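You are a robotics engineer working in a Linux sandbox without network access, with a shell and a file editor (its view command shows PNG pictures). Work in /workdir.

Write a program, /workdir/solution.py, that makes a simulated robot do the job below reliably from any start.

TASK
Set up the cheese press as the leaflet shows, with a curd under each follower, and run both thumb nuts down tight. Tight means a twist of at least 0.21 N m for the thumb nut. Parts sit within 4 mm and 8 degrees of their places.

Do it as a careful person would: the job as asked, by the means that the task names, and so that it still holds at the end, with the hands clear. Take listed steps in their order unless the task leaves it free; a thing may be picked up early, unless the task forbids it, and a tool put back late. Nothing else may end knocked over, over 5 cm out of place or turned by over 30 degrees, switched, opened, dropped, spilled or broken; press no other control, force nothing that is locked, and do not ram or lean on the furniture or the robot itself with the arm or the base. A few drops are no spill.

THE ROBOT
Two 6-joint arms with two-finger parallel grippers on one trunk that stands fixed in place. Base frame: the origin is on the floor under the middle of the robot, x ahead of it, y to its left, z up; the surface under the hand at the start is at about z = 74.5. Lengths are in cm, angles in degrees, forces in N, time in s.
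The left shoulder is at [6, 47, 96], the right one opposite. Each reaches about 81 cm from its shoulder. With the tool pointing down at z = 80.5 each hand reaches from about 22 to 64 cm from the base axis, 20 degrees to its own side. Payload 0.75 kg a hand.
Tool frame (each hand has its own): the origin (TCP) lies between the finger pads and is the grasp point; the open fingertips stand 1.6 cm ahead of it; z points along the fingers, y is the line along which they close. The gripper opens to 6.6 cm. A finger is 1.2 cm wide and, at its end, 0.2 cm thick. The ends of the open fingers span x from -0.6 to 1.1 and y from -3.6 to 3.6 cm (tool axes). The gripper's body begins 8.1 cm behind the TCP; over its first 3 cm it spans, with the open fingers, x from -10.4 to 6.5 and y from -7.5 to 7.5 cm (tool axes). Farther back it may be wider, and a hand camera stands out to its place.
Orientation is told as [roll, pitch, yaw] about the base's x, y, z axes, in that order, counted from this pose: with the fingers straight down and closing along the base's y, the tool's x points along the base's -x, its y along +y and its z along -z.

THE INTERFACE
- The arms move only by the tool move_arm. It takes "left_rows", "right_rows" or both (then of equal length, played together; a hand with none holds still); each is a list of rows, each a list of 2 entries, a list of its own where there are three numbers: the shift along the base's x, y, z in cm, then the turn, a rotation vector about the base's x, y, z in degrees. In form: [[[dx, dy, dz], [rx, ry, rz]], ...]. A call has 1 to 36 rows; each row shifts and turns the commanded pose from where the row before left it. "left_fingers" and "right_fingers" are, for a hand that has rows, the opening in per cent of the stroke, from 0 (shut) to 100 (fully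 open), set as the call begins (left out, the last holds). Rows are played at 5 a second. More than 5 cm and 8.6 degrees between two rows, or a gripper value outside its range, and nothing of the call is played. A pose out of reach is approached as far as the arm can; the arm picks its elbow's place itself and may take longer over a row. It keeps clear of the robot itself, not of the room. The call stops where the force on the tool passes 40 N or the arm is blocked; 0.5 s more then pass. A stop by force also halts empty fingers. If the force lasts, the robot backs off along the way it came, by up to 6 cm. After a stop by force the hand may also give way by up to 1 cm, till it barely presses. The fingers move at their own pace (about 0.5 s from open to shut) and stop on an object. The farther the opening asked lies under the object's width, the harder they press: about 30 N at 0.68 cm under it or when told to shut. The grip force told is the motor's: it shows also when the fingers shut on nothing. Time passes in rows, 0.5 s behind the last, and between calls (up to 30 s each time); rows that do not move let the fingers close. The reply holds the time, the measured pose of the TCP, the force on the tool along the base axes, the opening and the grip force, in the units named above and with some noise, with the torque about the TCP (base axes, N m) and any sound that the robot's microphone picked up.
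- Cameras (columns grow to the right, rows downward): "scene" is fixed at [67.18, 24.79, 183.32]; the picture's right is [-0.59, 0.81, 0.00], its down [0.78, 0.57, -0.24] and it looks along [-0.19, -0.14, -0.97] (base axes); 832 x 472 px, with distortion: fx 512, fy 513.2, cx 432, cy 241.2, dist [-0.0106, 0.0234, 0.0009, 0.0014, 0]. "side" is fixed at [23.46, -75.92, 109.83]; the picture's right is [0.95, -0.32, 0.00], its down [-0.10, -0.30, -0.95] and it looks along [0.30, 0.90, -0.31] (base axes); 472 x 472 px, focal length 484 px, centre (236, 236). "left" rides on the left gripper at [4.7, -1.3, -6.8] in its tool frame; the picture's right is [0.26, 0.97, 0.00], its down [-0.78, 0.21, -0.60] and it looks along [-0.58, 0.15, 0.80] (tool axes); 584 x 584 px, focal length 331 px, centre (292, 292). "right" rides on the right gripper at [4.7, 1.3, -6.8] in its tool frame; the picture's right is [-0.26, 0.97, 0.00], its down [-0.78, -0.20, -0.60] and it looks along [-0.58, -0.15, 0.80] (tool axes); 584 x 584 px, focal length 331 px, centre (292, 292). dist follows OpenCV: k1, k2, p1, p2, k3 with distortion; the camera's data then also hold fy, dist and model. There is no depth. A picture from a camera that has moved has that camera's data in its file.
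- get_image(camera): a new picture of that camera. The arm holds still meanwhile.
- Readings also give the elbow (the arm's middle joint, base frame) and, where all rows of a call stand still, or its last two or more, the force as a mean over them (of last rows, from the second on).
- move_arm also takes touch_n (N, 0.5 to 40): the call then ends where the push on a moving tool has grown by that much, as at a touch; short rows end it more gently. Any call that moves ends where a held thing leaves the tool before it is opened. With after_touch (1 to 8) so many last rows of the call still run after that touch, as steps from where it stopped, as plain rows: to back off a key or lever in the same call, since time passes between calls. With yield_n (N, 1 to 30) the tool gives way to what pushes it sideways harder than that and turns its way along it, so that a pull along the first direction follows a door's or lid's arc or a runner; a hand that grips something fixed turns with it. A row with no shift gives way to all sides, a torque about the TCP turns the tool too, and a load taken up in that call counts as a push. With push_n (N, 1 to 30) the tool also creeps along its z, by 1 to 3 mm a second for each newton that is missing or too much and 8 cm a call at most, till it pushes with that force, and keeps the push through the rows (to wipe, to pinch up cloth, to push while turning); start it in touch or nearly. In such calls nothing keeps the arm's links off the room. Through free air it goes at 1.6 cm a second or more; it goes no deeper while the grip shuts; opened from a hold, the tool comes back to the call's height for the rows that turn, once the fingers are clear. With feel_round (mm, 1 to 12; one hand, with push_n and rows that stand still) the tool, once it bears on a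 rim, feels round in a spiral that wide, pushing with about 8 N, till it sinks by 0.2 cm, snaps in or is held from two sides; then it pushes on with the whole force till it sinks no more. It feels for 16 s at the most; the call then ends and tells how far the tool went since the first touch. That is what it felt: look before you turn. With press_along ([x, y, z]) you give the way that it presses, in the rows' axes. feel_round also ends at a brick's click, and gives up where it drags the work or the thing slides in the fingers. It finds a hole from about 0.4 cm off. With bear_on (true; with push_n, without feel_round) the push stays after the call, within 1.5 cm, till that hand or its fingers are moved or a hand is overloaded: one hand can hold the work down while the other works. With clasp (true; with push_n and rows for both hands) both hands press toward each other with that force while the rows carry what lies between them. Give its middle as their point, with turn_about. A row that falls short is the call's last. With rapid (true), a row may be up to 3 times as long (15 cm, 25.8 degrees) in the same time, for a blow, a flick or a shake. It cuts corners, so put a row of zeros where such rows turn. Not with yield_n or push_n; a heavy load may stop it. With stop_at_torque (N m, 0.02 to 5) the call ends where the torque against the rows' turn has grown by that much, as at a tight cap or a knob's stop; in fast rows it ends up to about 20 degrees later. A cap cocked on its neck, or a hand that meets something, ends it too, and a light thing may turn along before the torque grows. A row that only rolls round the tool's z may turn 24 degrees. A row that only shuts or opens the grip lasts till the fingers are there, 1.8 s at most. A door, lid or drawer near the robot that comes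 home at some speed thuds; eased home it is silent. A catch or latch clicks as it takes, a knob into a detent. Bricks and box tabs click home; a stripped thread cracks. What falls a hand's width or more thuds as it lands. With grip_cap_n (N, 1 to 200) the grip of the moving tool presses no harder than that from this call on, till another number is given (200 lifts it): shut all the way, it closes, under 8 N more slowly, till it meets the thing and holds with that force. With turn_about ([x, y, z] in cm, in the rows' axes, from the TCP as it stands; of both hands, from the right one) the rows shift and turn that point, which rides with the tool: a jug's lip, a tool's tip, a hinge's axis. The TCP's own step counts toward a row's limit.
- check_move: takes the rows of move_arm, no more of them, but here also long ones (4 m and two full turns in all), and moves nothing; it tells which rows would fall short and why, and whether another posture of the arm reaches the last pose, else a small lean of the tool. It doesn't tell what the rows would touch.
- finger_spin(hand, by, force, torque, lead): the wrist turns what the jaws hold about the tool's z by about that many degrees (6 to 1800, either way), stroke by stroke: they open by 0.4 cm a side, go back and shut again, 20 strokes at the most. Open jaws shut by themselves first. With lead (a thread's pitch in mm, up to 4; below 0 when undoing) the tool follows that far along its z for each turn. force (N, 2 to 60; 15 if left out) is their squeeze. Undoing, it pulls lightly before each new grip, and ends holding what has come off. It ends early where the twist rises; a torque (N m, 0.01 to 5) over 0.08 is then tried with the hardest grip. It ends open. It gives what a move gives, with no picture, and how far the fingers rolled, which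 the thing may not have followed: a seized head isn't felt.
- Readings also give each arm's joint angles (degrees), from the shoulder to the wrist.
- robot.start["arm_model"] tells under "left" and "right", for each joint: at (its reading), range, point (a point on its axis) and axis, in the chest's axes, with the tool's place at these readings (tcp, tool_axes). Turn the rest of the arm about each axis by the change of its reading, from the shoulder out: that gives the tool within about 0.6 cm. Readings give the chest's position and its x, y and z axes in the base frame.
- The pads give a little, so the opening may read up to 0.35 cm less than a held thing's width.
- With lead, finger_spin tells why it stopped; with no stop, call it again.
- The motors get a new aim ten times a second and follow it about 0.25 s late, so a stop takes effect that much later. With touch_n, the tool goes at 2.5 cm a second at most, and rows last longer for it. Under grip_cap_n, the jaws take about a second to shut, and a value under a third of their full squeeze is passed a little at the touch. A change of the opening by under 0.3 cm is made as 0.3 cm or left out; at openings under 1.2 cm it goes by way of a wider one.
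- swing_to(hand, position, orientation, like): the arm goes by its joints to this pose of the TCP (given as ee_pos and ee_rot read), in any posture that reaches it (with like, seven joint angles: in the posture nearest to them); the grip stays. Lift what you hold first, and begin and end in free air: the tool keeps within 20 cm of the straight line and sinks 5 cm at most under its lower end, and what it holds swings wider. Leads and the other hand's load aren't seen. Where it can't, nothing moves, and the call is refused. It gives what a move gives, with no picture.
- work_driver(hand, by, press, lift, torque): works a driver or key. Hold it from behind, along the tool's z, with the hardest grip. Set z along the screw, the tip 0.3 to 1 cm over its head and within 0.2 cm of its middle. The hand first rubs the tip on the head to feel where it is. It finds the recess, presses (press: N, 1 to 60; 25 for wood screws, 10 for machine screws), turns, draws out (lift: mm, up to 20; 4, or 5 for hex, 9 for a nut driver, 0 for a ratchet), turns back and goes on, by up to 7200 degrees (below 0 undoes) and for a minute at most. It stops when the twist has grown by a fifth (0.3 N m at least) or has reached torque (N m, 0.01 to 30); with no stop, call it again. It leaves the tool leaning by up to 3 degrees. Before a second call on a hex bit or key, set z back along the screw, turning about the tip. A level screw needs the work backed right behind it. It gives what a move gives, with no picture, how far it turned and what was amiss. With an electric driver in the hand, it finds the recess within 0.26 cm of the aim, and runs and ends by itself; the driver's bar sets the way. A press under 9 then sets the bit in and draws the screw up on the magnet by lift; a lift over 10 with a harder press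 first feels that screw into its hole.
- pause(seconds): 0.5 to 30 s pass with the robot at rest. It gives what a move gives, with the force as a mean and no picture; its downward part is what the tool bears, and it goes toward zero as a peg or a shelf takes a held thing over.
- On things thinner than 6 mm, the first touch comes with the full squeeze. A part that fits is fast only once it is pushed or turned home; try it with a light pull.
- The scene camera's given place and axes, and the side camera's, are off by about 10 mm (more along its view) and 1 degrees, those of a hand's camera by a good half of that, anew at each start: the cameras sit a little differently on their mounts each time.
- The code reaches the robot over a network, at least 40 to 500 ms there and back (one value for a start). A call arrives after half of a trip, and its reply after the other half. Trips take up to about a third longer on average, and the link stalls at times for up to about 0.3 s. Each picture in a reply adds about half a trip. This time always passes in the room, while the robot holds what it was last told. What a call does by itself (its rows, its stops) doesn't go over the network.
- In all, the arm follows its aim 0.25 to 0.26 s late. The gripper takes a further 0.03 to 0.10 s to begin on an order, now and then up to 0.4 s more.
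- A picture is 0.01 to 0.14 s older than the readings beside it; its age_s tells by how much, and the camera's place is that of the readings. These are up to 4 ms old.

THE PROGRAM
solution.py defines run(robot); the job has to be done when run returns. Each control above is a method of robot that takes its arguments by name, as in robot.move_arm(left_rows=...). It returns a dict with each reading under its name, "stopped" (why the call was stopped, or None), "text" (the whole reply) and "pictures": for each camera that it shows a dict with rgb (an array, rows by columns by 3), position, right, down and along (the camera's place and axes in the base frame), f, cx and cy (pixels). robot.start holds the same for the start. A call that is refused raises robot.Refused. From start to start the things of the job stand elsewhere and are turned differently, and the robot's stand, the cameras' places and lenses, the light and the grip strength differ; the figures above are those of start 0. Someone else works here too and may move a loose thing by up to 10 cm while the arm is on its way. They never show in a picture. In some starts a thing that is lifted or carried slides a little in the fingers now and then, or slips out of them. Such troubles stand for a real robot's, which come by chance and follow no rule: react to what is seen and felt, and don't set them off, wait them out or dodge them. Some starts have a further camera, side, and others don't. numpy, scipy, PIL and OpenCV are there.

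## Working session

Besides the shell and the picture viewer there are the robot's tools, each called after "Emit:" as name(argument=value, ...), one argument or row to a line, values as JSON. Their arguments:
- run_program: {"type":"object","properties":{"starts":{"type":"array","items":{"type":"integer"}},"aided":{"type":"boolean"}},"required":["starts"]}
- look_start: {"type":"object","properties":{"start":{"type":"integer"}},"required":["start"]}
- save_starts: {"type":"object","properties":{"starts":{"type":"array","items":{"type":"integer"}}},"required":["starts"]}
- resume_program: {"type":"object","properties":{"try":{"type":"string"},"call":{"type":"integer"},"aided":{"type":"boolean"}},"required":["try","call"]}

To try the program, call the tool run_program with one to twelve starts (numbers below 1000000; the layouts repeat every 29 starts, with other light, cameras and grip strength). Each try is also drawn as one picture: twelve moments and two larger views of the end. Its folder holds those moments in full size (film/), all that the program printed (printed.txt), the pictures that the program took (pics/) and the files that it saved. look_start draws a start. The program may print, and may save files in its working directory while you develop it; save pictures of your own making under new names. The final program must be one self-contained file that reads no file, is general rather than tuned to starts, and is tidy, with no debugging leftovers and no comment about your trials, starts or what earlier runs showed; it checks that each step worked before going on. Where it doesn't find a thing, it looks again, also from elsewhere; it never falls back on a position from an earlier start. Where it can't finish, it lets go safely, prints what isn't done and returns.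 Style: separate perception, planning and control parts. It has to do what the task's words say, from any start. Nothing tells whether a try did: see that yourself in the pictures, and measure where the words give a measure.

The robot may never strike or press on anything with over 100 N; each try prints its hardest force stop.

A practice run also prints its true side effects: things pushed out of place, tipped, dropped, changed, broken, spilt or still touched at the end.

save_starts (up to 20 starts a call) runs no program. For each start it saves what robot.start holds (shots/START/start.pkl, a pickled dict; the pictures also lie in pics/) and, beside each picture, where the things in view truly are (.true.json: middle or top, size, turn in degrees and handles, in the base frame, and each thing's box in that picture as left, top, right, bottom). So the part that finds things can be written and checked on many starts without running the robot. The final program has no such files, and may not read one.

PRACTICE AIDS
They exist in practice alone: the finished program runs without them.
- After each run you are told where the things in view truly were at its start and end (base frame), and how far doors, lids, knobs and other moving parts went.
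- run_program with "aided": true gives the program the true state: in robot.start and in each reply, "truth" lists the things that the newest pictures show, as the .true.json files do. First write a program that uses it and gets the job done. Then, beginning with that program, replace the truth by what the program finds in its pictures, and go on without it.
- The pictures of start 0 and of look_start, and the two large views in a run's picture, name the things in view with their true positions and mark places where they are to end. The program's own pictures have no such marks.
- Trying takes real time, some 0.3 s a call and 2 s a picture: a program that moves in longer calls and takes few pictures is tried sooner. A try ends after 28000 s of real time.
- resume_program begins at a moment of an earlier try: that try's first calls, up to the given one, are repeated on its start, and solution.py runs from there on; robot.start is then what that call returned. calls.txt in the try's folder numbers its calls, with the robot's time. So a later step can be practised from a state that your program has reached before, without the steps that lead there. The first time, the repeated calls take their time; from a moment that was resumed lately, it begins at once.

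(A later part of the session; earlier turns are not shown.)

Emit:
run_program(
  starts=[0],
  aided=true,
)

```text
start 0: the program ran to its end; ended at 27 s after 33 calls; force stops 0; side effects: none; picture: runs/004_start0/film.png
truly, at the start (base frame, cm): cheese press base middle [44.9, 11.2, 83.3], turned 101.0 degrees; whey pan middle [66.7, 45.7, 76.3], turned 103.0 degrees; cheese mold middle [47.8, 52.1, 78.5], turned -107.0 degrees; cheese curd middle [54.2, -10.2, 77.5], turned -85.0 degrees; follower middle [36.8, -17.6, 77.3], turned 173.0 degrees; cheese mold middle [60.1, 28.6, 78.5], turned -52.0 degrees; cheese curd middle [55.0, -19.2, 77.5], turned -85.0 degrees; follower middle [41.3, -8.2, 77.7], turned -61.0 degrees; press bar middle [63.2, -17.9, 77.1], turned -85.0 degrees; press spring middle [48.5, 31.5, 77.0], turned 86.0 degrees; press spring middle [42.7, 27.6, 77.0], turned -178.0 degrees; thumb nut middle [57.5, -26.4, 76.3], turned 131.0 degrees; thumb nut middle [41.6, -28.9, 76.3], turned 155.0 degrees; second cheese press parts board middle [53.0, -18.8, 75.4], turned -85.0 degrees
truly, at the end (base frame, cm): cheese press base middle [44.9, 11.2, 83.3], turned 101.0 degrees; whey pan middle [66.7, 45.7, 76.3], turned 103.0 degrees; cheese mold middle [47.8, 52.1, 78.5], turned -107.0 degrees; cheese curd middle [54.2, -10.2, 77.5], turned -85.0 degrees; follower middle [36.8, -17.6, 77.3], turned 173.0 degrees; cheese mold middle [60.1, 28.6, 78.5], turned -52.0 degrees; cheese curd middle [55.0, -19.2, 77.5], turned -85.0 degrees; follower middle [41.3, -8.2, 77.7], turned -61.0 degrees; press bar middle [63.2, -17.9, 77.1], turned -85.0 degrees; press spring middle [48.5, 31.5, 77.0], turned 86.0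 degrees; press spring middle [42.7, 27.6, 77.0], turned -178.0 degrees; thumb nut middle [57.5, -26.4, 76.3], turned 131.0 degrees; thumb nut middle [41.6, -28.9, 76.3], turned 155.0 degrees; second cheese press parts board middle [53.0, -18.8, 75.4], turned -85.0 degrees; first cheese press parts board middle [53.5, 39.0, 75.6], turned -90.0 degrees; cheese press leaflet middle [79.5, 10.0, 87.8], turned -90.0 degrees
short: row 1 (row 1: the arm is stretched; short by 16.9 cm and 0.0 degrees; no clear posture reaches the last pose from here)', 'left hand would fall short': 'row 1 (row 1: the arm is stretched; short by 16.9 cm and 0.0 degrees; no clear posture reaches the last pose from here)', 'truth': [{'name': 'cheese press base', 'centre': [44.9, 11.2, 83.3], 'size': [23.5, 13.0, 17.6], 'yaw': 101.0, 'tilt': 0, 'foot_top_z': [74.5, 92.1]}, {'name': 'whey pan', 'centre': [66.7, 45.7, 76.3], 'size': [15.6, 9.0, 1.6], 'yaw': 103.0, 'tilt': 0, 'foot_top_z': [75.5, 77.1]}, {'name': 'cheese mold', 'centre': [47.8, 52.1, 78.5], 'size': [6.2, 6.2, 6.0], 'yaw': -107.0, 'tilt': 0, 'foot_top_z': [75.5, 81.5]}, {'name': 'cheese curd', 'centre': [54.2, -10.2, 77.5], 'size': [5.3, 5.3, 4.0], 'yaw': -85.0, 'tilt': 0, 'foot_top_z': [75.5, 79.5]}, {'name': 'follower', 'centre': [36.8, -17.6, 77.3], 'size': [5.5, 5.5, 4.5], 'yaw': 173.0, 'tilt': 15, 'foot_top_z': [74.3, 80.3]}, {'name': 'cheese mold', 'centre': [60.1, 28.6, 78.5], 'size': [6.2, 6.2, 6.0], 'yaw': -52.0, 'tilt': 0, 'foot_top_z': [75.5, 81.5]}, {'name': 'cheese curd', 'centre': [55.0, -19.2, 77.5], 'size': [5.3, 5.3, 4.0], 'yaw': -85.0, 'tilt': 0, 'foot_top_z': [75.5, 79.5]}, {'name': 'follower', 'centre': [41.3, -8.2, 77.7], 'size': [5.5, 5.5, 4.5], 'yaw': -61.0, 'tilt': 0, 'foot_top_z': [75.5, 80.0]}, {'name': 'press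 bar', 'centre': [63.2, -17.9, 77.1], 'size': [23.5, 3.4, 1.6], 'yaw': -85.0, 'tilt': 0, 'foot_top_z': [76.3, 77.9]}, {'name': 'press spring', 'centre': [48.5, 31.5, 77.0], 'size': [2.0, 2.0, 3.0], 'yaw': 86.0, 'tilt': 0, 'foot_top_z': [75.5, 78.5]}, {'name': 'press spring', 'centre': [42.7, 27.6, 77.0], 'size': [2.0, 2.0, 3.0], 'yaw': -178.0, 'tilt': 0, 'foot_top_z': [75.5, 78.5]}, {'name': 'thumb nut', 'centre': [57.5, -26.4, 76.3], 'size': [3.2, 3.2, 1.6], 'yaw': 131.0, 'tilt': 0, 'foot_top_z': [75.5, 77.1]}, {'name': 'thumb nut', 'centre': [41.6, -28.9, 76.3], 'size': [3.2, 3.2, 1.6], 'yaw': 155.0, 'tilt': 0, 'foot_top_z': [75.5, 77.1]}, {'name': 'second cheese press parts board', 'centre': [53.0, -18.8, 75.4], 'size': [27.0, 28.0, 1.8], 'yaw': -85.0, 'tilt': 0, 'foot_top_z': [74.5, 76.3]}, {'name': 'first cheese press parts board', 'centre': [53.5, 39.0, 75.6], 'size': [27.0, 28.0, 2.3], 'yaw': -90.0, 'tilt': 0, 'foot_top_z': [74.5, 76.8]}, {'name': 'cheese press leaflet', 'centre': [79.5, 10.0, 87.8], 'size': [42.0, 19.3, 26.5], 'yaw': -90.0, 'tilt': 0, 'foot_top_z': [74.5, 101.0]}], 'pictures': {}}
```

```bash
cd /workdir; ls -R runs/004_start0 | head -80; cut -c1-300 runs/004_start0/printed.txt; cat runs/004_start0/calls.txt | cut -c1-200 | head -20
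```

```text
runs/004_start0:
calls.txt
film
film.png
pics
printed.txt
solution.py

runs/004_start0/film:
00_0s.png
01_0s.png
02_6s.png
03_6s.png
04_12s.png
05_12s.png
06_17s.png
07_17s.png
08_23s.png
09_23s.png
10_27s.png
11_27s.png

runs/004_start0/pics:
000_left.json
000_left.png
000_right.json
000_right.png
000_scene.json
000_scene.png
000_side.json
000_side.png
002_left.json
002_left.png
004_left.json
004_left.png
006_left.json
006_left.png
009_left.json
009_left.png
011_left.json
011_left.png
013_left.json
013_left.png
015_left.json
015_left.png
018_left.json
018_left.png
020_left.json
020_left.png
022_left.json
022_left.png
025_left.json
025_left.png
027_left.json
027_left.png
029_left.json
029_left.png
032_right.json
032_right.png
034_right.json
034_right.png
036_right.json
036_right.png
['Refused', 'start']
left cmd [ 45.  15. 108.] got [44.89, 15.09, 108.27] [-0.1, -0.1, 0.3] None 1.6 [] [-12.9, 10.6, -8.4]
time: 1.6
left_ee_pos: [44.89, 15.09, 108.27]
left_ee_rot: [-0.1, -0.1, 0.3]
left_contact_force: [-12.9, 10.6, -8.4]
left_moment: [0.02, -0.11, 0.03]
left_width: 6.59
left_finger_force: 0.0
left_joint angles: [39.4, 36.5, 0.0, 30.6, 0.1, 112.8, 39.6]
left_elbow: [23.49, 32.71, 116.59]
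right_ee_pos: [37.74, -17.97, 99.16]
right_ee_rot: [-0.7, 0.7, 0.1]
right_contact_force: [-3.1, -4.2, -1.8]
right_moment: [0.22, -0.14, 0.01]
right_width: 6.59
right_finger_force: 0.0
right_joint angles: [42.4, 15.2, 0.0, 82.9, 0.0, 82.9, 42.2]
right_elbow: [16.0, -37.81, 123.41]
left joints allow a turn about the tool's z of: [210.0, -130.0]
chest position: [0.01, 0.01, 96.0]
chest axes: [[1.0, 0.0, 0.0], [0.0, 1.0, 0.0], [0.0, 0.0, 1.0]]
taken dict_keys(['stopped', 'text', 'taken', 'truth', 'pictures'])
left cmd [ 63.  18. 103.] got [54.64, 16.75, 104.51] [-0.1, -12.3, -0.2] None 3.2 [] [-1.9, 0.5, 0.7]
left cmd [ 63.   8. 103.] got [55.07, 16.45, 102.94] [0.4, -11.7, -0.4] None 4.3 [] [2.4, -1.7, -3.6]
left cmd [ 63.  -2. 103.] got [54.85, 16.44, 103.87] [-0.1, -12.4, -0.2] None 5.5 [] [-1.0, 2.0, -1.8]
left cmd [66. -2. 97.] got [57.83, 16.33, 96.55] [0.5, -21.3, -1.0] None 7.0 [] [17.5, -12.2, 2.5]
left cmd [66.  8. 97.] got [57.81, 26.17, 96.96] [0.2, -21.6, -0.6] None 8.5 [] [14.7, -6.9, 1.7]
left cmd [66. 18. 97.] got [57.27, 36.54, 97.27] [-0.4, -21.5, -0.5] None 10.1 [] [13.5, -3.7, 0.5]
left cmd [ 45.  12. 100.] got [36.94, 30.46, 101.36] [-0.1, 11.8, 0.0] None 12.2 [] [10.3, -4.6, 2.5]
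left cmd [40. 12. 96.] got [31.93, 30.93, 97.81] [0.0, 12.1, 0.0] None 13.6 [] [8.8, -4.3, 0.4]
left cmd [45. 30. 96.] got [36.06, 48.28, 98.2] [-1.1, 11.0, -0.1] None 15.6 [] [-8.8, 0.3, -3.2]
left cmd [43. 30. 84.] got [34.63, 48.37, 87.03] [-1.0, 10.7, 0.2] None 17.3 [] [1.2, 0.6, 3.8]
left cmd [48. 50. 90.] got [39.11, 68.21, 92.14] [-1.5, 11.2, 0.0] None 19.5 [] [-8.2, -3.7, -0.9]
left cmd [64. 45. 88.] got [55.13, 63.69, 90.04] [-1.3, 11.6, -0.2] None 21.4 [] [-16.2, -4.4, -2.2]
right cmd [ 38. -14.  88.] got [38.03, -14.11, 88.83] [0.3, -0.5, 0.1] None 23.0 [] [2.3, 0.3, 3.3]
right cmd [ 40. -29.  82.] got [39.11, -29.25, 81.05] [-0.5, 1.0, 0.1] None 25.0 [] [8.2, 4.8, -4.4]
right cmd [ 56. -20.  88.] got [55.79, -20.23, 87.87] [0.3, 0.0, 0.1] None 26.9 [] [-15.3, -8.3, -1.5]
{'stopped': None, 'text': 'left hand would fall short: row 1 (row 1: the arm is stretched; short by 16.9 cm and 0.0 degrees; no clear posture reaches the last pose from here)', 'left hand would fall short': 'row 1 (row 1: the arm is stretched; short by 16.9 cm and 0.0 degrees; no clear posture reach
1 1.6 s move_arm
2 1.8 s get_image
3 3.2 s move_arm
4 3.4 s get_image
5 4.3 s move_arm
6 4.5 s get_image
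7 5.5 s move_arm
8 5.7 s get_image
9 7.0 s move_arm
10 7.1 s get_image
11 8.5 s move_arm
12 8.7 s get_image
13 10.1 s move_arm
14 10.2 s get_image
15 12.2 s move_arm
16 12.4 s get_image
17 13.6 s move_arm
18 13.8 s get_image
19 15.6 s move_arm
20 15.8 s get_image
```

View /workdir/runs/004_start0/film.png

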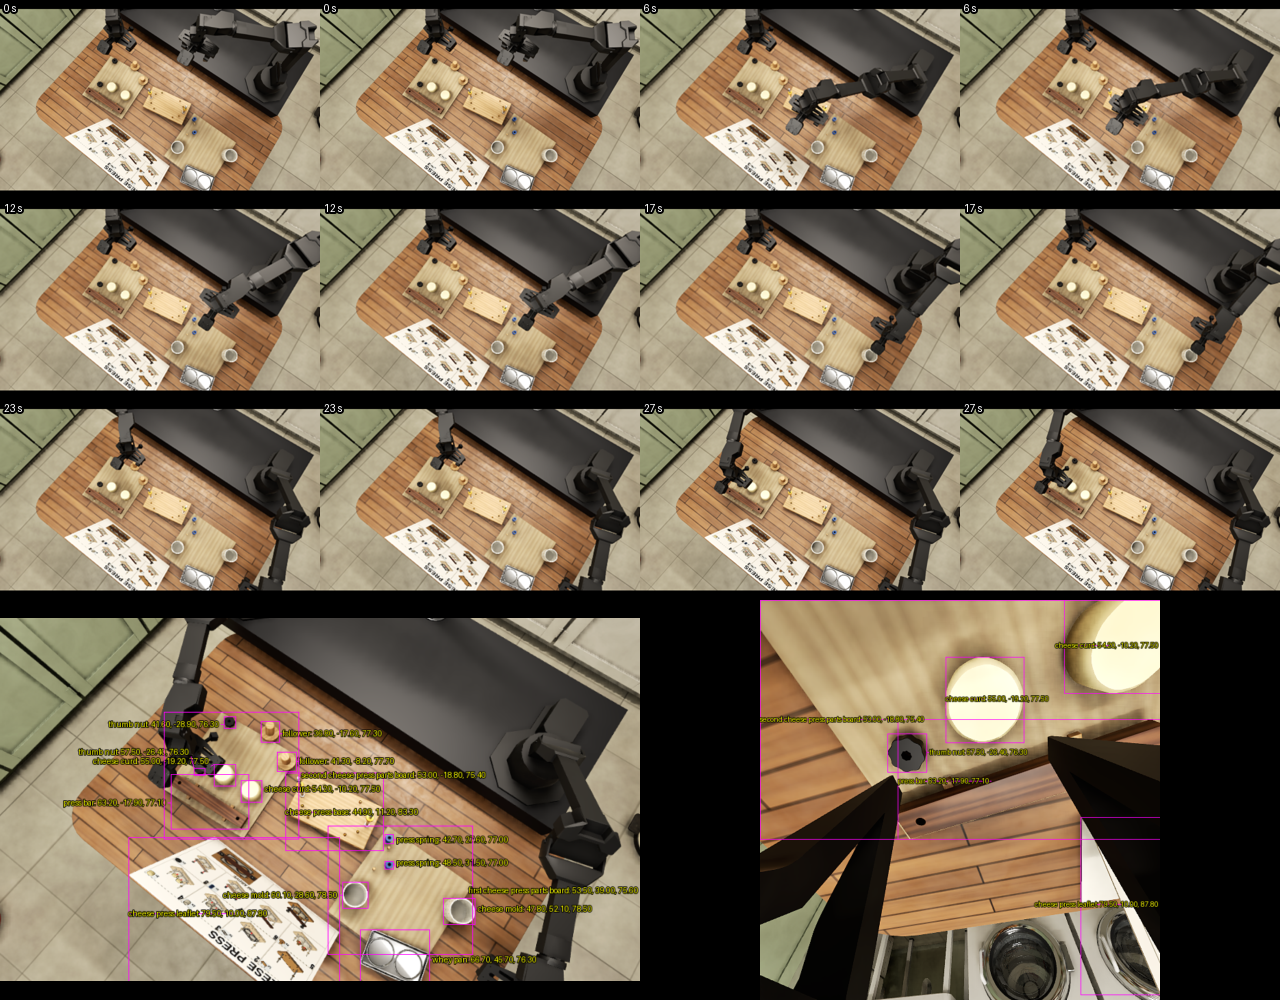

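```bash
cd /workdir; cat > mont.py <<'E'
import sys,cv2,numpy as np,os
def mont(files,out,cols=3,scale=1.0,rot=False):
    ims=[]
    for f in files:
        im=cv2.imread(f)
        if rot: im=im[::-1,::-1].copy()
        im=cv2.resize(im,None,fx=scale,fy=scale,interpolation=cv2.INTER_CUBIC if scale>1 else cv2.INTER_AREA)
        cv2.putText(im,os.path.basename(f)[:-4],(5,18),0,0.6,(0,0,255),2); ims.append(im)
    h=max(i.shape[0] for i in ims); w=max(i.shape[1] for i in ims)
    cols=min(cols,len(ims)); rows=(len(ims)+cols-1)//cols
    m=np.zeros((rows*h,cols*w,3),np.uint8)
    for k,i in enumerate(ims): m[k//cols*h:k//cols*h+i.shape[0],k%cols*w:k%cols*w+i.shape[1]]=i
    cv2.imwrite(out,m)
if __name__=='__main__':
    a=sys.argv[1:]
    mont(a[4:],a[0],int(a[1]),float(a[2]),a[3]=='r')
E
python3 mont.py v/a.png 2 1.6 r runs/004_start0/pics/00[24]_left.png runs/004_start0/pics/01[13]_left.png
```

```text
(no output)
```

View /workdir/v/a.png

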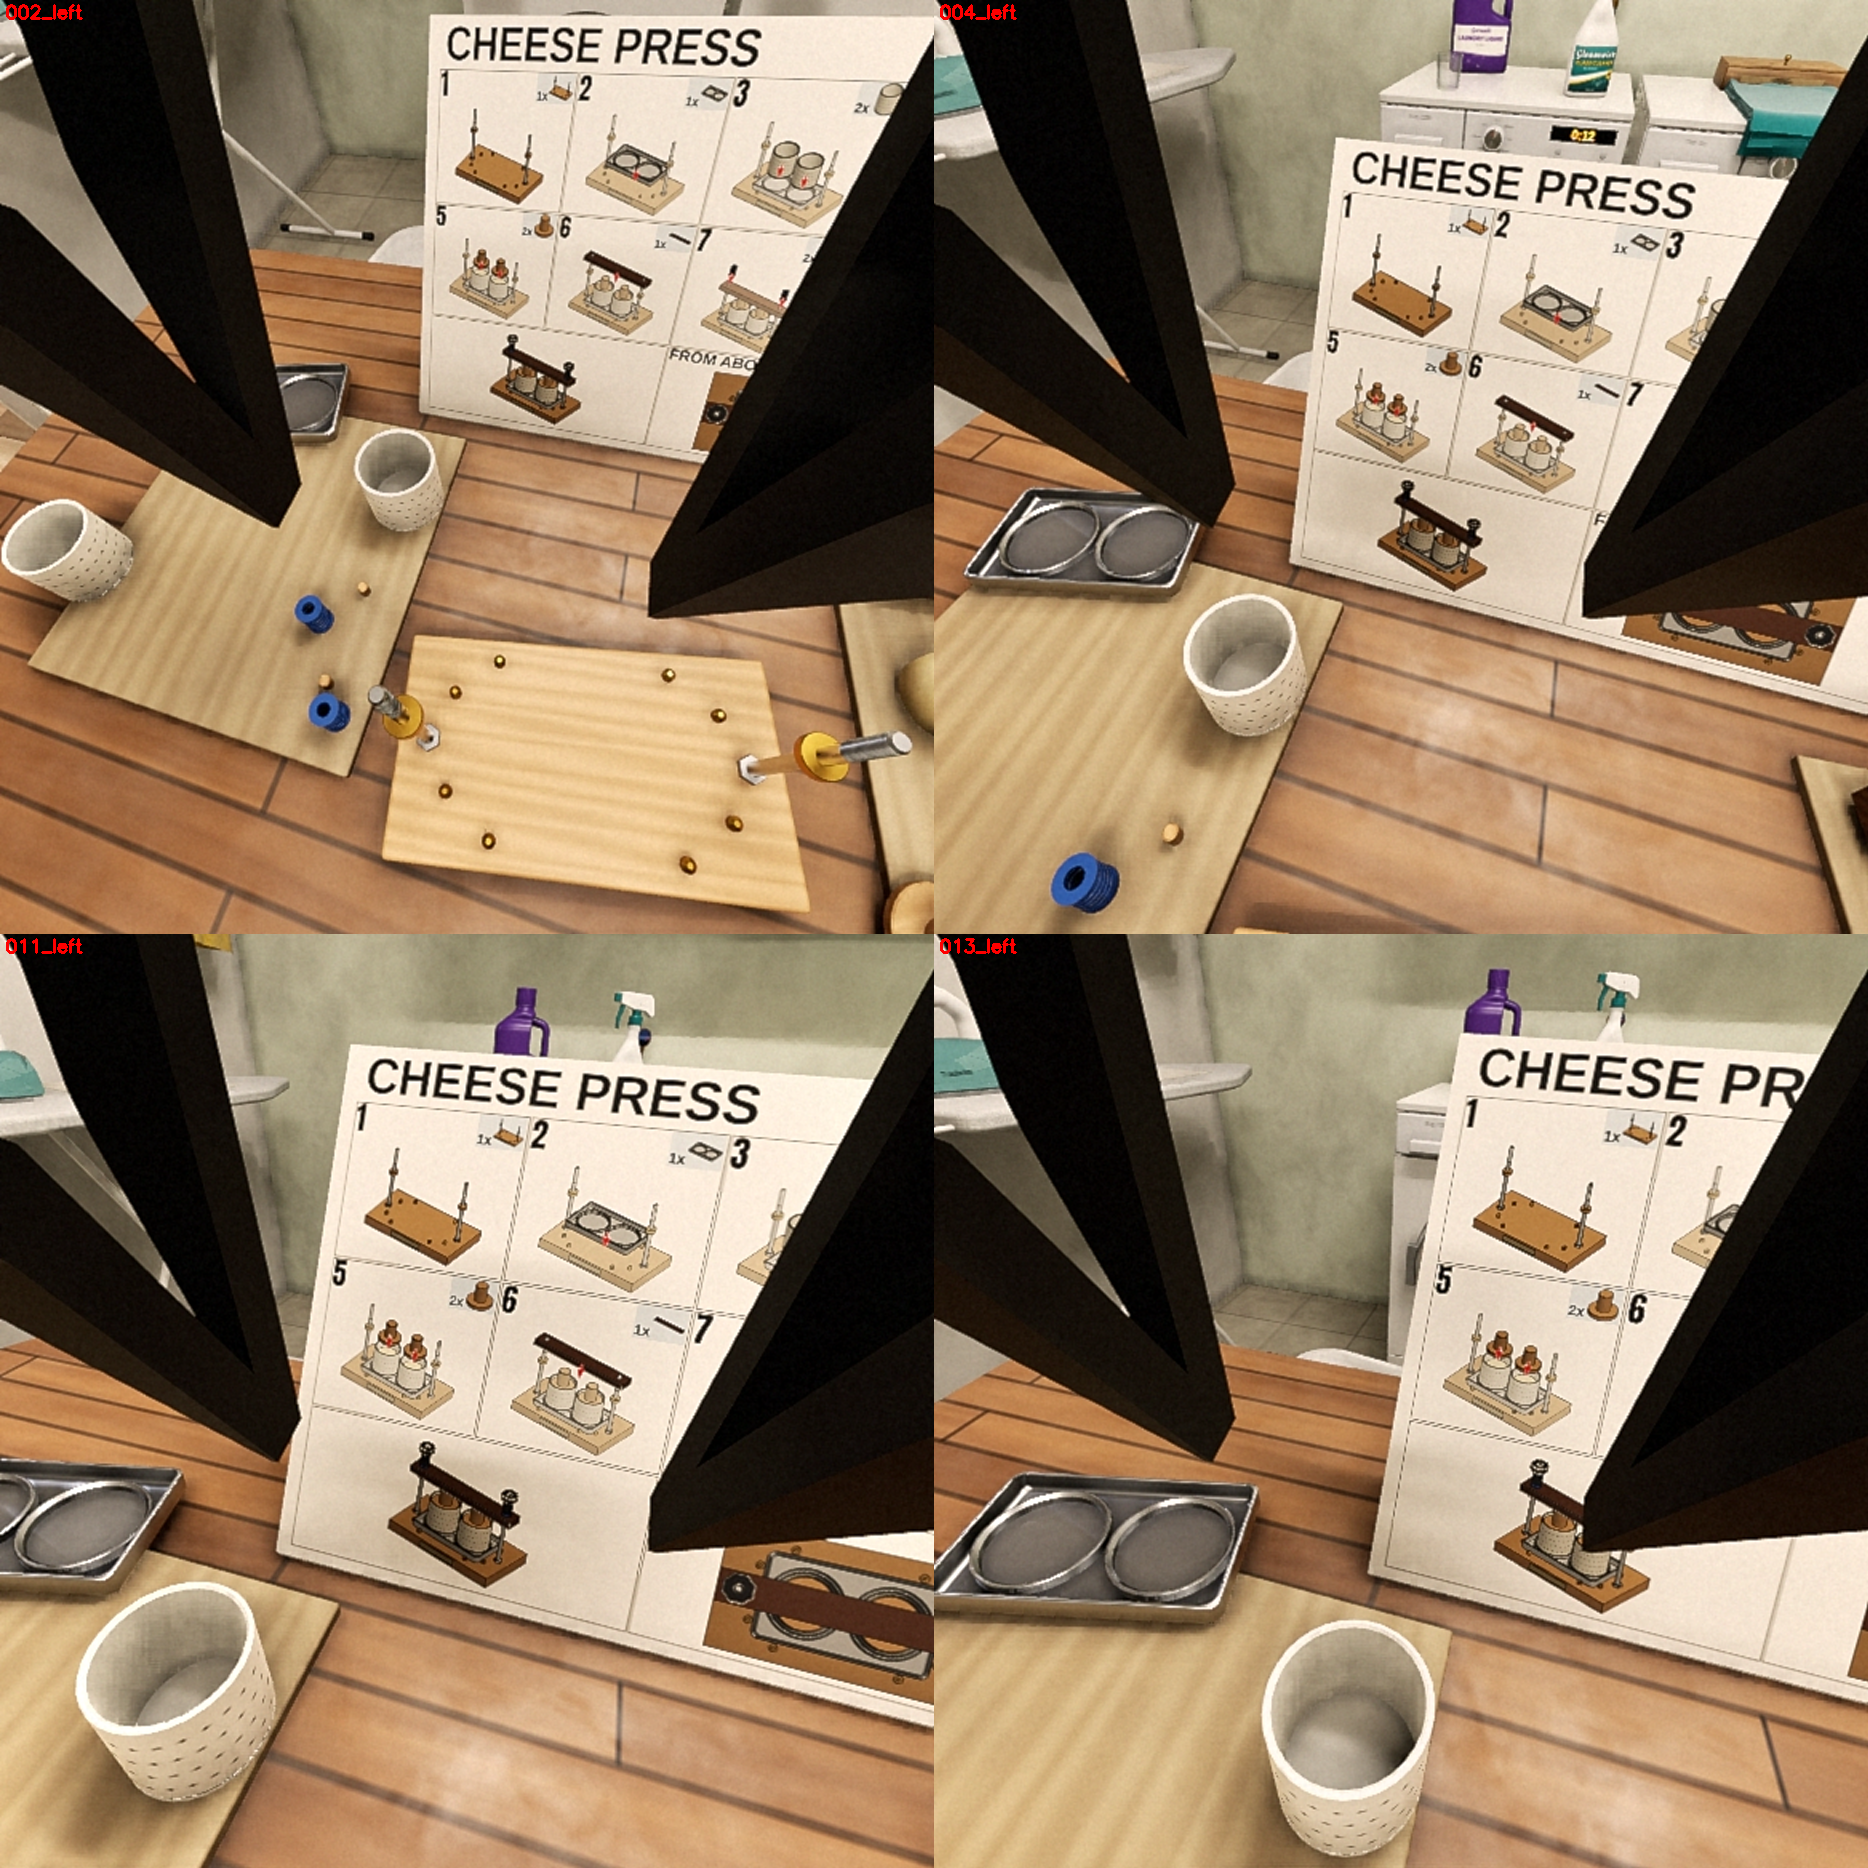

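```bash
cd /workdir; python3 mont.py v/a.png 2 1.4 r runs/004_start0/pics/015_left.png runs/004_start0/pics/03[246]_right.png
```

```text
(no output)
```

View /workdir/v/a.png

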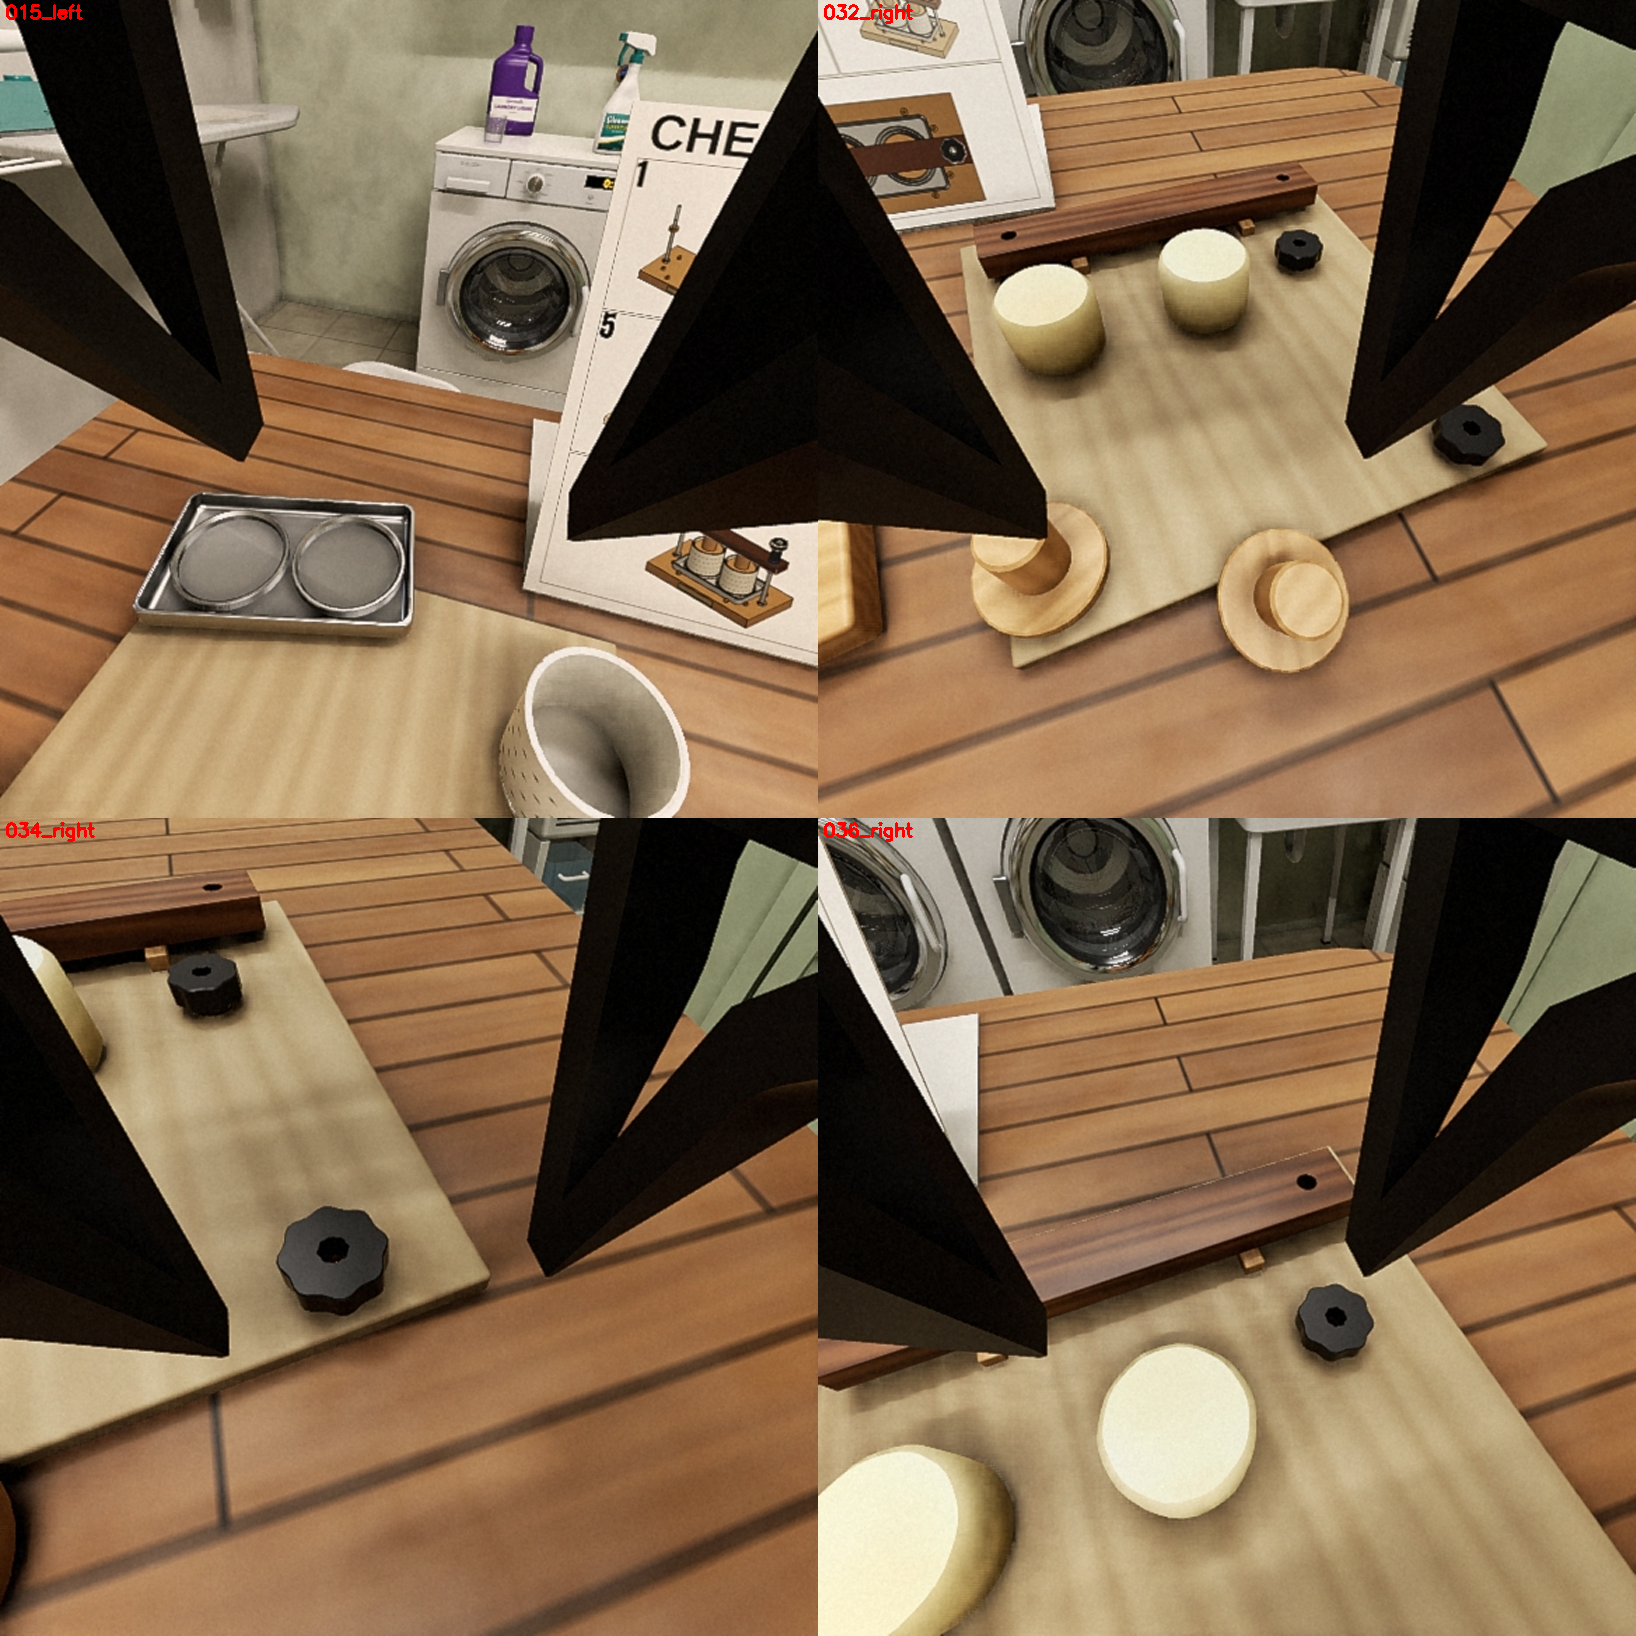

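```bash
cd /workdir; mkdir -p exp; cat > exp/lib.py <<'E'
import numpy as np, pickle, time, os
from scipy.spatial.transform import Rotation as Rot
np.set_printoptions(precision=2,suppress=True,linewidth=200)
R0=np.diag([-1.,1,-1])
SH={'left':np.array([6,47,96.]),'right':np.array([6,-47,96.])}
def rpy(r): return Rot.from_euler('xyz',r,degrees=True).as_matrix()@R0
def rv(v): return Rot.from_rotvec(v,degrees=True).as_matrix()
def torv(R): return Rot.from_matrix(R).as_rotvec(degrees=True)
LOG=[]
def log(tag,o,**k):
    d={a:b for a,b in o.items() if a not in('pictures','text')}; d['tag']=tag; d.update(k)
    d['pictures']={c:{a:b for a,b in p.items()} for c,p in o.get('pictures',{}).items()}
    LOG.append(d)
def dump(): pickle.dump(LOG,open('log.pkl','wb'))
def nat(h,p,tilt=0,roll=0):
    az=np.degrees(np.arctan2(p[1]-SH[h][1],p[0]-SH[h][0]))
    return rv([0,0,az])@rpy([0,-tilt,0])@rv([0,0,roll])
def wrist(h,p,R): return np.linalg.norm(np.array(p)-20*R[:,2]-SH[h])
class Arm:
    def __init__(s,robot,h):
        s.r=robot; s.h=h; s.sync(robot.start); s.o=robot.start
    def sync(s,o): s.p=np.array(o[s.h+'_ee_pos']); s.R=rpy(o[s.h+'_ee_rot'])
    def rows(s,rows,tag='',say=True,fingers=None,**k):
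        if fingers is not None: k[s.h+'_fingers']=fingers
        rows=[[[float(x) for x in a],[float(x) for x in b]] for a,b in rows]
        o=s.r.move_arm(**{s.h+'_rows':rows},**k); s.o=o
        for a,b in rows: s.p=s.p+a; s.R=rv(b)@s.R
        log(tag,o,hand=s.h,cp=s.p,cR=s.R)
        if say: s.say(o,tag)
        if o['stopped']: s.sync(o)
        return o
    def err(s): return np.array(s.o[s.h+'_ee_pos'])-s.p, torv(rpy(s.o[s.h+'_ee_rot'])@s.R.T)
    def say(s,o,tag=''):
        s.o=o; e,r=s.err()
        print(tag,s.h[0],'t',o['time'],'cmd',s.p,'err',e,r,'F',o[s.h+'_contact_force'],'w',o[s.h+'_width'],o[s.h+'_finger_force'],o['stopped'] or '',{k:v for k,v in o.items() if not k.startswith(('left_','right_','chest','left j','right j')) and k not in('text','time','pictures','truth','stopped')} or '')
    def go(s,p,R=None,step=4,rstep=8,**k):
        R=s.R if R is None else R
        p=np.array(p,float); d=p-s.p; v=torv(R@s.R.T)
        if wrist(s.h,p,R)>60: print('UNREACHABLE',p,wrist(s.h,p,R)); return
        n=int(max(1,np.ceil(np.linalg.norm(d)/step),np.ceil(np.linalg.norm(v)/rstep)))
        return s.rows([[d/n,v/n]]*n,**k)
    def pic(s,cam=None,tag='pic'):
        o=s.r.get_image(camera=cam or s.h); d=dict(s.o); d['pictures']=o['pictures']; d['truth']=o.get('truth'); log(tag,d,hand=s.h); return o
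E
cat > exp/e1.py <<'E'
def run(robot):
    print(os.getcwd(), os.path.exists('/workdir/exp/lib.py'))
    A=Arm(robot,'right'); Z=np.zeros(3)
    p=np.array([40,-15,88.])
    A.go(p,nat('right',p))
    for i in range(3): A.say(robot.pause(seconds=1),'pause')
    for ax in range(3):
        e=np.eye(3)[ax]
        for sg,n in((1,8),(-1,14),(1,6)):
            for i in range(n): A.rows([[0.1*sg*e,Z]],'xyz'[ax]+'+-'[sg<0])
    dump()
E
cat exp/lib.py exp/e1.py > solution.py
```

```text
(no output)
```

Emit:
run_program(
  starts=[0],
)

```text
start 0: the program ran to its end; ended at 82 s after 88 calls; force stops 0; side effects: none; picture: runs/005_start0/film.png
truly, at the start (base frame, cm): cheese press base middle [44.9, 11.2, 83.3], turned 101.0 degrees; whey pan middle [66.7, 45.7, 76.3], turned 103.0 degrees; cheese mold middle [47.8, 52.1, 78.5], turned -107.0 degrees; cheese curd middle [54.2, -10.2, 77.5], turned -85.0 degrees; follower middle [36.8, -17.6, 77.3], turned 173.0 degrees; cheese mold middle [60.1, 28.6, 78.5], turned -52.0 degrees; cheese curd middle [55.0, -19.2, 77.5], turned -85.0 degrees; follower middle [41.3, -8.2, 77.7], turned -61.0 degrees; press bar middle [63.2, -17.9, 77.1], turned -85.0 degrees; press spring middle [48.5, 31.5, 77.0], turned 86.0 degrees; press spring middle [42.7, 27.6, 77.0], turned -178.0 degrees; thumb nut middle [57.5, -26.4, 76.3], turned 131.0 degrees; thumb nut middle [41.6, -28.9, 76.3], turned 155.0 degrees; second cheese press parts board middle [53.0, -18.8, 75.4], turned -85.0 degrees
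truly, at the end (base frame, cm): cheese press base middle [44.9, 11.2, 83.3], turned 101.0 degrees; whey pan middle [66.7, 45.7, 76.3], turned 103.0 degrees; cheese mold middle [47.8, 52.1, 78.5], turned -107.0 degrees; cheese curd middle [54.2, -10.2, 77.5], turned -85.0 degrees; follower middle [36.8, -17.6, 77.3], turned 173.0 degrees; cheese mold middle [60.1, 28.6, 78.5], turned -52.0 degrees; cheese curd middle [55.0, -19.2, 77.5], turned -85.0 degrees; follower middle [41.3, -8.2, 77.7], turned -61.0 degrees; press bar middle [63.2, -17.9, 77.1], turned -85.0 degrees; press spring middle [48.5, 31.5, 77.0], turned 86.0 degrees; press spring middle [42.7, 27.6, 77.0], turned -178.0 degrees; thumb nut middle [57.5, -26.4, 76.3], turned 131.0 degrees; thumb nut middle [41.6, -28.9, 76.3], turned 155.0 degrees; second cheese press parts board middle [53.0, -18.8, 75.4], turned -85.0 degrees
err [-0.26 -0.33 -0.7 ] [-0.25  1.14  0.33] F [-1.0, -1.4, -3.3] w 6.59 0.1  
z+ r t 63.0 cmd [ 40.  -15.   88.7] err [-0.3  -0.37 -0.77] [-0.39  1.28  0.33] F [-3.1, -3.6, -3.3] w 6.59 0.0  
z+ r t 63.9 cmd [ 40.  -15.   88.8] err [-0.3  -0.37 -0.82] [-0.39  1.28  0.33] F [-3.1, -3.4, -4.3] w 6.59 0.0  
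z- r t 64.8 cmd [ 40.  -15.   88.7] err [-0.29 -0.36 -0.69] [-0.39  1.28  0.33] F [-2.0, -2.1, -2.7] w 6.59 0.0  
z- r t 65.7 cmd [ 40.  -15.   88.6] err [-0.27 -0.35 -0.57] [-0.32  1.21  0.33] F [-2.0, -1.6, -2.3] w 6.59 0.2  
z- r t 66.6 cmd [ 40.  -15.   88.5] err [-0.25 -0.34 -0.45] [-0.32  1.21  0.33] F [-2.5, -1.8, -1.0] w 6.59 0.0  
z- r t 67.4 cmd [ 40.  -15.   88.4] err [-0.22 -0.3  -0.32] [-0.25  1.14  0.33] F [-1.7, -1.7, 0.4] w 6.59 0.1  
z- r t 68.3 cmd [ 40.  -15.   88.3] err [-0.21 -0.28 -0.21] [-0.18  1.07  0.33] F [-0.1, -1.7, -0.8] w 6.59 0.1  
z- r t 69.2 cmd [ 40.  -15.   88.2] err [-0.16 -0.25 -0.09] [-0.05  0.92  0.33] F [0.5, -0.4, 0.1] w 6.59 0.0  
z- r t 70.1 cmd [ 40.  -15.   88.1] err [-0.11 -0.2   0.01] [0.09 0.78 0.33] F [2.2, 3.0, 0.5] w 6.59 0.1  
z- r t 71.0 cmd [ 40. -15.  88.] err [-0.1  -0.18  0.1 ] [0.09 0.78 0.33] F [0.1, 0.3, 1.6] w 6.59 0.0  
z- r t 71.9 cmd [ 40.  -15.   87.9] err [-0.04 -0.11  0.17] [0.3  0.56 0.33] F [3.8, 3.6, 3.2] w 6.59 0.0  
z- r t 72.8 cmd [ 40.  -15.   87.8] err [-0.02 -0.09  0.24] [0.37 0.49 0.34] F [3.3, 3.7, 3.4] w 6.59 0.1  
z- r t 73.7 cmd [ 40.  -15.   87.7] err [-0.   -0.06  0.32] [0.44 0.41 0.34] F [3.8, 2.6, 2.7] w 6.59 0.1  
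z- r t 74.5 cmd [ 40.  -15.   87.6] err [ 0.02 -0.05  0.39] [0.5  0.34 0.34] F [2.6, 2.0, 2.3] w 6.59 0.0  
z- r t 75.4 cmd [ 40.  -15.   87.5] err [ 0.01 -0.06  0.47] [0.5  0.34 0.34] F [3.0, 1.4, 2.6] w 6.59 0.1  
z- r t 76.3 cmd [ 40.  -15.   87.4] err [-0.03 -0.06  0.45] [0.5  0.34 0.34] F [3.6, 3.4, 4.6] w 6.59 0.0  
z+ r t 77.2 cmd [ 40.  -15.   87.5] err [-0.04 -0.07  0.32] [0.57 0.27 0.34] F [3.8, 2.9, 1.7] w 6.59 0.0  
z+ r t 78.1 cmd [ 40.  -15.   87.6] err [-0.05 -0.08  0.2 ] [0.5  0.34 0.34] F [2.8, 3.0, 1.7] w 6.59 0.0  
z+ r t 79.0 cmd [ 40.  -15.   87.7] err [-0.05 -0.1   0.07] [0.5  0.34 0.34] F [2.7, 2.0, 1.1] w 6.59 0.1  
z+ r t 79.9 cmd [ 40.  -15.   87.8] err [-0.1  -0.15 -0.03] [0.37 0.49 0.34] F [-1.4, -2.5, -0.5] w 6.59 0.1  
z+ r t 80.8 cmd [ 40.  -15.   87.9] err [-0.13 -0.15 -0.15] [0.3  0.56 0.33] F [0.5, 0.1, -0.5] w 6.59 0.0  
z+ r t 81.7 cmd [ 40. -15.  88.] err [-0.18 -0.2  -0.25] [0.16 0.7  0.33] F [-2.9, -2.3, -1.7] w 6.59 0.0
```

```bash
cd /workdir; ls runs/005_start0; head -62 runs/005_start0/printed.txt | cut -c1-130 | sed 's/cmd \[[^]]*\]//; s/w 6.*//'
```

```text
calls.txt
film
film.png
log.pkl
pics
printed.txt
solution.py
/workdir/runs/005_start0 True
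 r t 1.8  err [-0.   -0.14  0.93] [ 0.92  0.04 -0.26] F [1.5, 2.2, 3.4] 
pause r t 3.5  err [-0.   -0.16  0.84] [ 0.78  0.05 -0.06] F [1.0, 0.7, 3.4] 
pause r t 5.2  err [-0.04 -0.17  0.76] [ 0.78  0.05 -0.06] F [-0.7, -0.1, 2.4] 
pause r t 6.9  err [-0.06 -0.18  0.71] [ 0.71  0.12 -0.06] F [-0.9, -0.1, 2.7] 
x+ r t 7.8  err [-0.18 -0.19  0.51] [0.57 0.27 0.04] F [-5.6, -3.3, 1.6] 
x+ r t 8.7  err [-0.27 -0.21  0.44] [0.51 0.34 0.14] F [-5.7, -5.7, 1.3] 
x+ r t 9.6  err [-0.31 -0.23  0.37] [0.44 0.41 0.14] F [-9.0, -7.6, -0.8] 
x+ r t 10.4  err [-0.36 -0.23  0.3 ] [0.44 0.41 0.14] F [-9.0, -8.3, -0.8] 
x+ r t 11.3  err [-0.39 -0.23  0.32] [0.51 0.34 0.14] F [-9.3, -7.4, -0.9] 
x+ r t 12.2  err [-0.31 -0.31  0.34] [0.57 0.27 0.14] F [-9.5, -8.0, -1.4] 
x+ r t 13.1  err [-0.34 -0.25  0.36] [0.57 0.27 0.14] F [-9.5, -8.1, -1.3] 
x+ r t 14.0  err [-0.36 -0.19  0.35] [0.51 0.34 0.14] F [-8.2, -8.0, -1.1] 
x- r t 14.9  err [-0.24 -0.18  0.36] [0.57 0.27 0.14] F [-7.7, -7.9, -0.7] 
x- r t 15.8  err [-0.12 -0.17  0.36] [0.57 0.27 0.14] F [-3.8, -3.4, 0.6] 
x- r t 16.7  err [-0.03 -0.16  0.35] [0.57 0.27 0.14] F [0.1, 0.6, 2.8] 
x- r t 17.5  err [ 0.01 -0.12  0.35] [0.57 0.27 0.24] F [2.9, 2.6, 2.8] 
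x- r t 18.4  err [ 0.09 -0.13  0.32] [0.5  0.34 0.24] F [2.9, 2.7, 3.0] 
x- r t 19.3  err [ 0.02 -0.15  0.18] [0.37 0.48 0.24] F [4.5, 4.0, 2.5] 
x- r t 20.2  err [ 0.02 -0.12  0.12] [0.3  0.56 0.23] F [5.8, 3.7, 1.2] 
x- r t 21.1  err [ 0.04 -0.2  -0.02] [0.23 0.63 0.23] F [5.5, 4.2, 2.8] 
x- r t 22.0  err [ 0.01 -0.18 -0.17] [0.09 0.78 0.33] F [6.0, 5.3, 0.2] 
x- r t 22.9  err [-0.07 -0.23 -0.28] [-0.05  0.92  0.33] F [7.0, 5.0, 0.7] 
x- r t 23.8  err [-0.04 -0.21 -0.35] [-0.11  0.99  0.23] F [6.6, 6.0, 0.8] 
x- r t 24.6  err [-0.05 -0.21 -0.39] [-0.18  1.07  0.23] F [7.9, 6.0, 0.6] 
x- r t 25.5  err [-0.17 -0.25 -0.64] [-0.32  1.21  0.23] F [8.4, 6.8, 0.1] 
x- r t 26.4  err [-0.15 -0.24 -0.7 ] [-0.39  1.28  0.23] F [8.8, 6.9, -0.7] 
x+ r t 27.3  err [-0.26 -0.25 -0.7 ] [-0.39  1.28  0.23] F [5.3, 5.9, -1.6] 
x+ r t 28.2  err [-0.36 -0.26 -0.69] [-0.39  1.28  0.23] F [1.8, 1.7, -2.2] 
x+ r t 29.1  err [-0.45 -0.25 -0.68] [-0.32  1.21  0.23] F [-2.8, -2.2, -3.0] 
x+ r t 30.0  err [-0.48 -0.31 -0.64] [-0.32  1.21  0.13] F [-1.0, -0.6, -1.8] 
x+ r t 30.9  err [-0.47 -0.3  -0.57] [-0.25  1.14  0.13] F [-5.3, -2.9, -2.6] 
x+ r t 31.7  err [-0.46 -0.24 -0.41] [-0.11  0.99  0.13] F [-6.0, -4.9, -3.1] 
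y+ r t 32.6  err [-0.37 -0.22 -0.26] [0.02 0.85 0.13] F [-6.5, -5.1, -2.1] 
y+ r t 33.5  err [-0.25 -0.26 -0.15] [0.16 0.7  0.13] F [-7.2, -6.6, -2.1] 
y+ r t 34.4  err [-0.23 -0.34 -0.12] [0.23 0.63 0.13] F [-6.0, -6.2, -2.0] 
y+ r t 35.3  err [-0.23 -0.38 -0.03] [0.3  0.56 0.13] F [-6.6, -7.5, -0.9] 
y+ r t 36.2  err [-0.25 -0.29  0.05] [0.37 0.48 0.24] F [-7.3, -8.1, -1.7] 
y+ r t 37.3  err [-0.26 -0.35  0.06] [0.37 0.48 0.24] F [-5.6, -5.7, -1.0] 
y+ r t 38.1  err [-0.2  -0.39  0.15] [0.44 0.41 0.24] F [-8.6, -8.3, -1.1] 
y+ r t 39.0  err [-0.21 -0.32  0.27] [0.5  0.34 0.24] F [-7.9, -8.6, -1.1] 
y- r t 39.9  err [-0.19 -0.2   0.28] [0.57 0.27 0.24] F [-8.2, -8.1, -0.9] 
y- r t 40.8  err [-0.19 -0.09  0.29] [0.57 0.27 0.24] F [-1.1, -1.0, 1.0] 
y- r t 41.7  err [-0.17 -0.02  0.27] [0.57 0.27 0.14] F [-0.4, 0.5, 1.5] 
y- r t 42.6  err [-0.1  -0.01  0.23] [0.51 0.34 0.14] F [3.3, 3.9, 2.2] 
y- r t 43.5  err [-0.11  0.07  0.21] [0.51 0.34 0.04] F [3.7, 4.7, 2.8] 
y- r t 44.4  err [-0.08  0.01  0.13] [0.37 0.48 0.14] F [3.1, 4.2, 1.7] 
y- r t 45.3  err [-0.16  0.01 -0.02] [0.3  0.56 0.13] F [5.3, 6.2, 2.9] 
y- r t 46.1  err [-0.12  0.02 -0.1 ] [0.23 0.63 0.13] F [5.3, 5.2, 2.4] 
y- r t 47.0  err [-0.14 -0.09 -0.25] [0.09 0.78 0.13] F [5.6, 5.6, 1.0] 
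y- r t 47.9  err [-0.11 -0.03 -0.26] [0.09 0.78 0.13] F [3.6, 3.9, 0.4] 
y- r t 48.8  err [-0.16 -0.   -0.35] [0.02 0.85 0.13] F [6.3, 6.3, 1.3] 
y- r t 49.7  err [-0.15 -0.08 -0.47] [-0.04  0.92  0.13] F [6.9, 5.6, 0.9] 
y- r t 50.6  err [-0.21 -0.06 -0.56] [-0.25  1.14  0.13] F [6.7, 6.7, 1.8] 
y- r t 51.5  err [-0.17 -0.17 -0.62] [-0.32  1.21  0.13] F [7.5, 7.4, -0.3] 
y+ r t 52.4  err [-0.17 -0.28 -0.62] [-0.32  1.21  0.13] F [5.1, 3.7, -0.3] 
y+ r t 53.2  err [-0.19 -0.37 -0.61] [-0.32  1.21  0.13] F [-0.4, -0.2, -3.1] 
y+ r t 54.1  err [-0.2  -0.44 -0.59] [-0.25  1.14  0.13] F [0.5, -1.3, -1.5] 
y+ r t 55.0  err [-0.2  -0.52 -0.57] [-0.25  1.14  0.23] F [-5.5, -3.9, -4.1] 
y+ r t 55.9  err [-0.15 -0.41 -0.39] [-0.11  0.99  0.23] F [-5.5, -5.8, -2.2] 
y+ r t 56.8  err [-0.12 -0.42 -0.31] [0.02 0.85 0.23] F [-6.2, -5.2, -2.0] 
z+ r t 57.7  err [-0.16 -0.38 -0.38] [-0.04  0.92  0.23] F [-4.9, -5.5, -3.6] 
```

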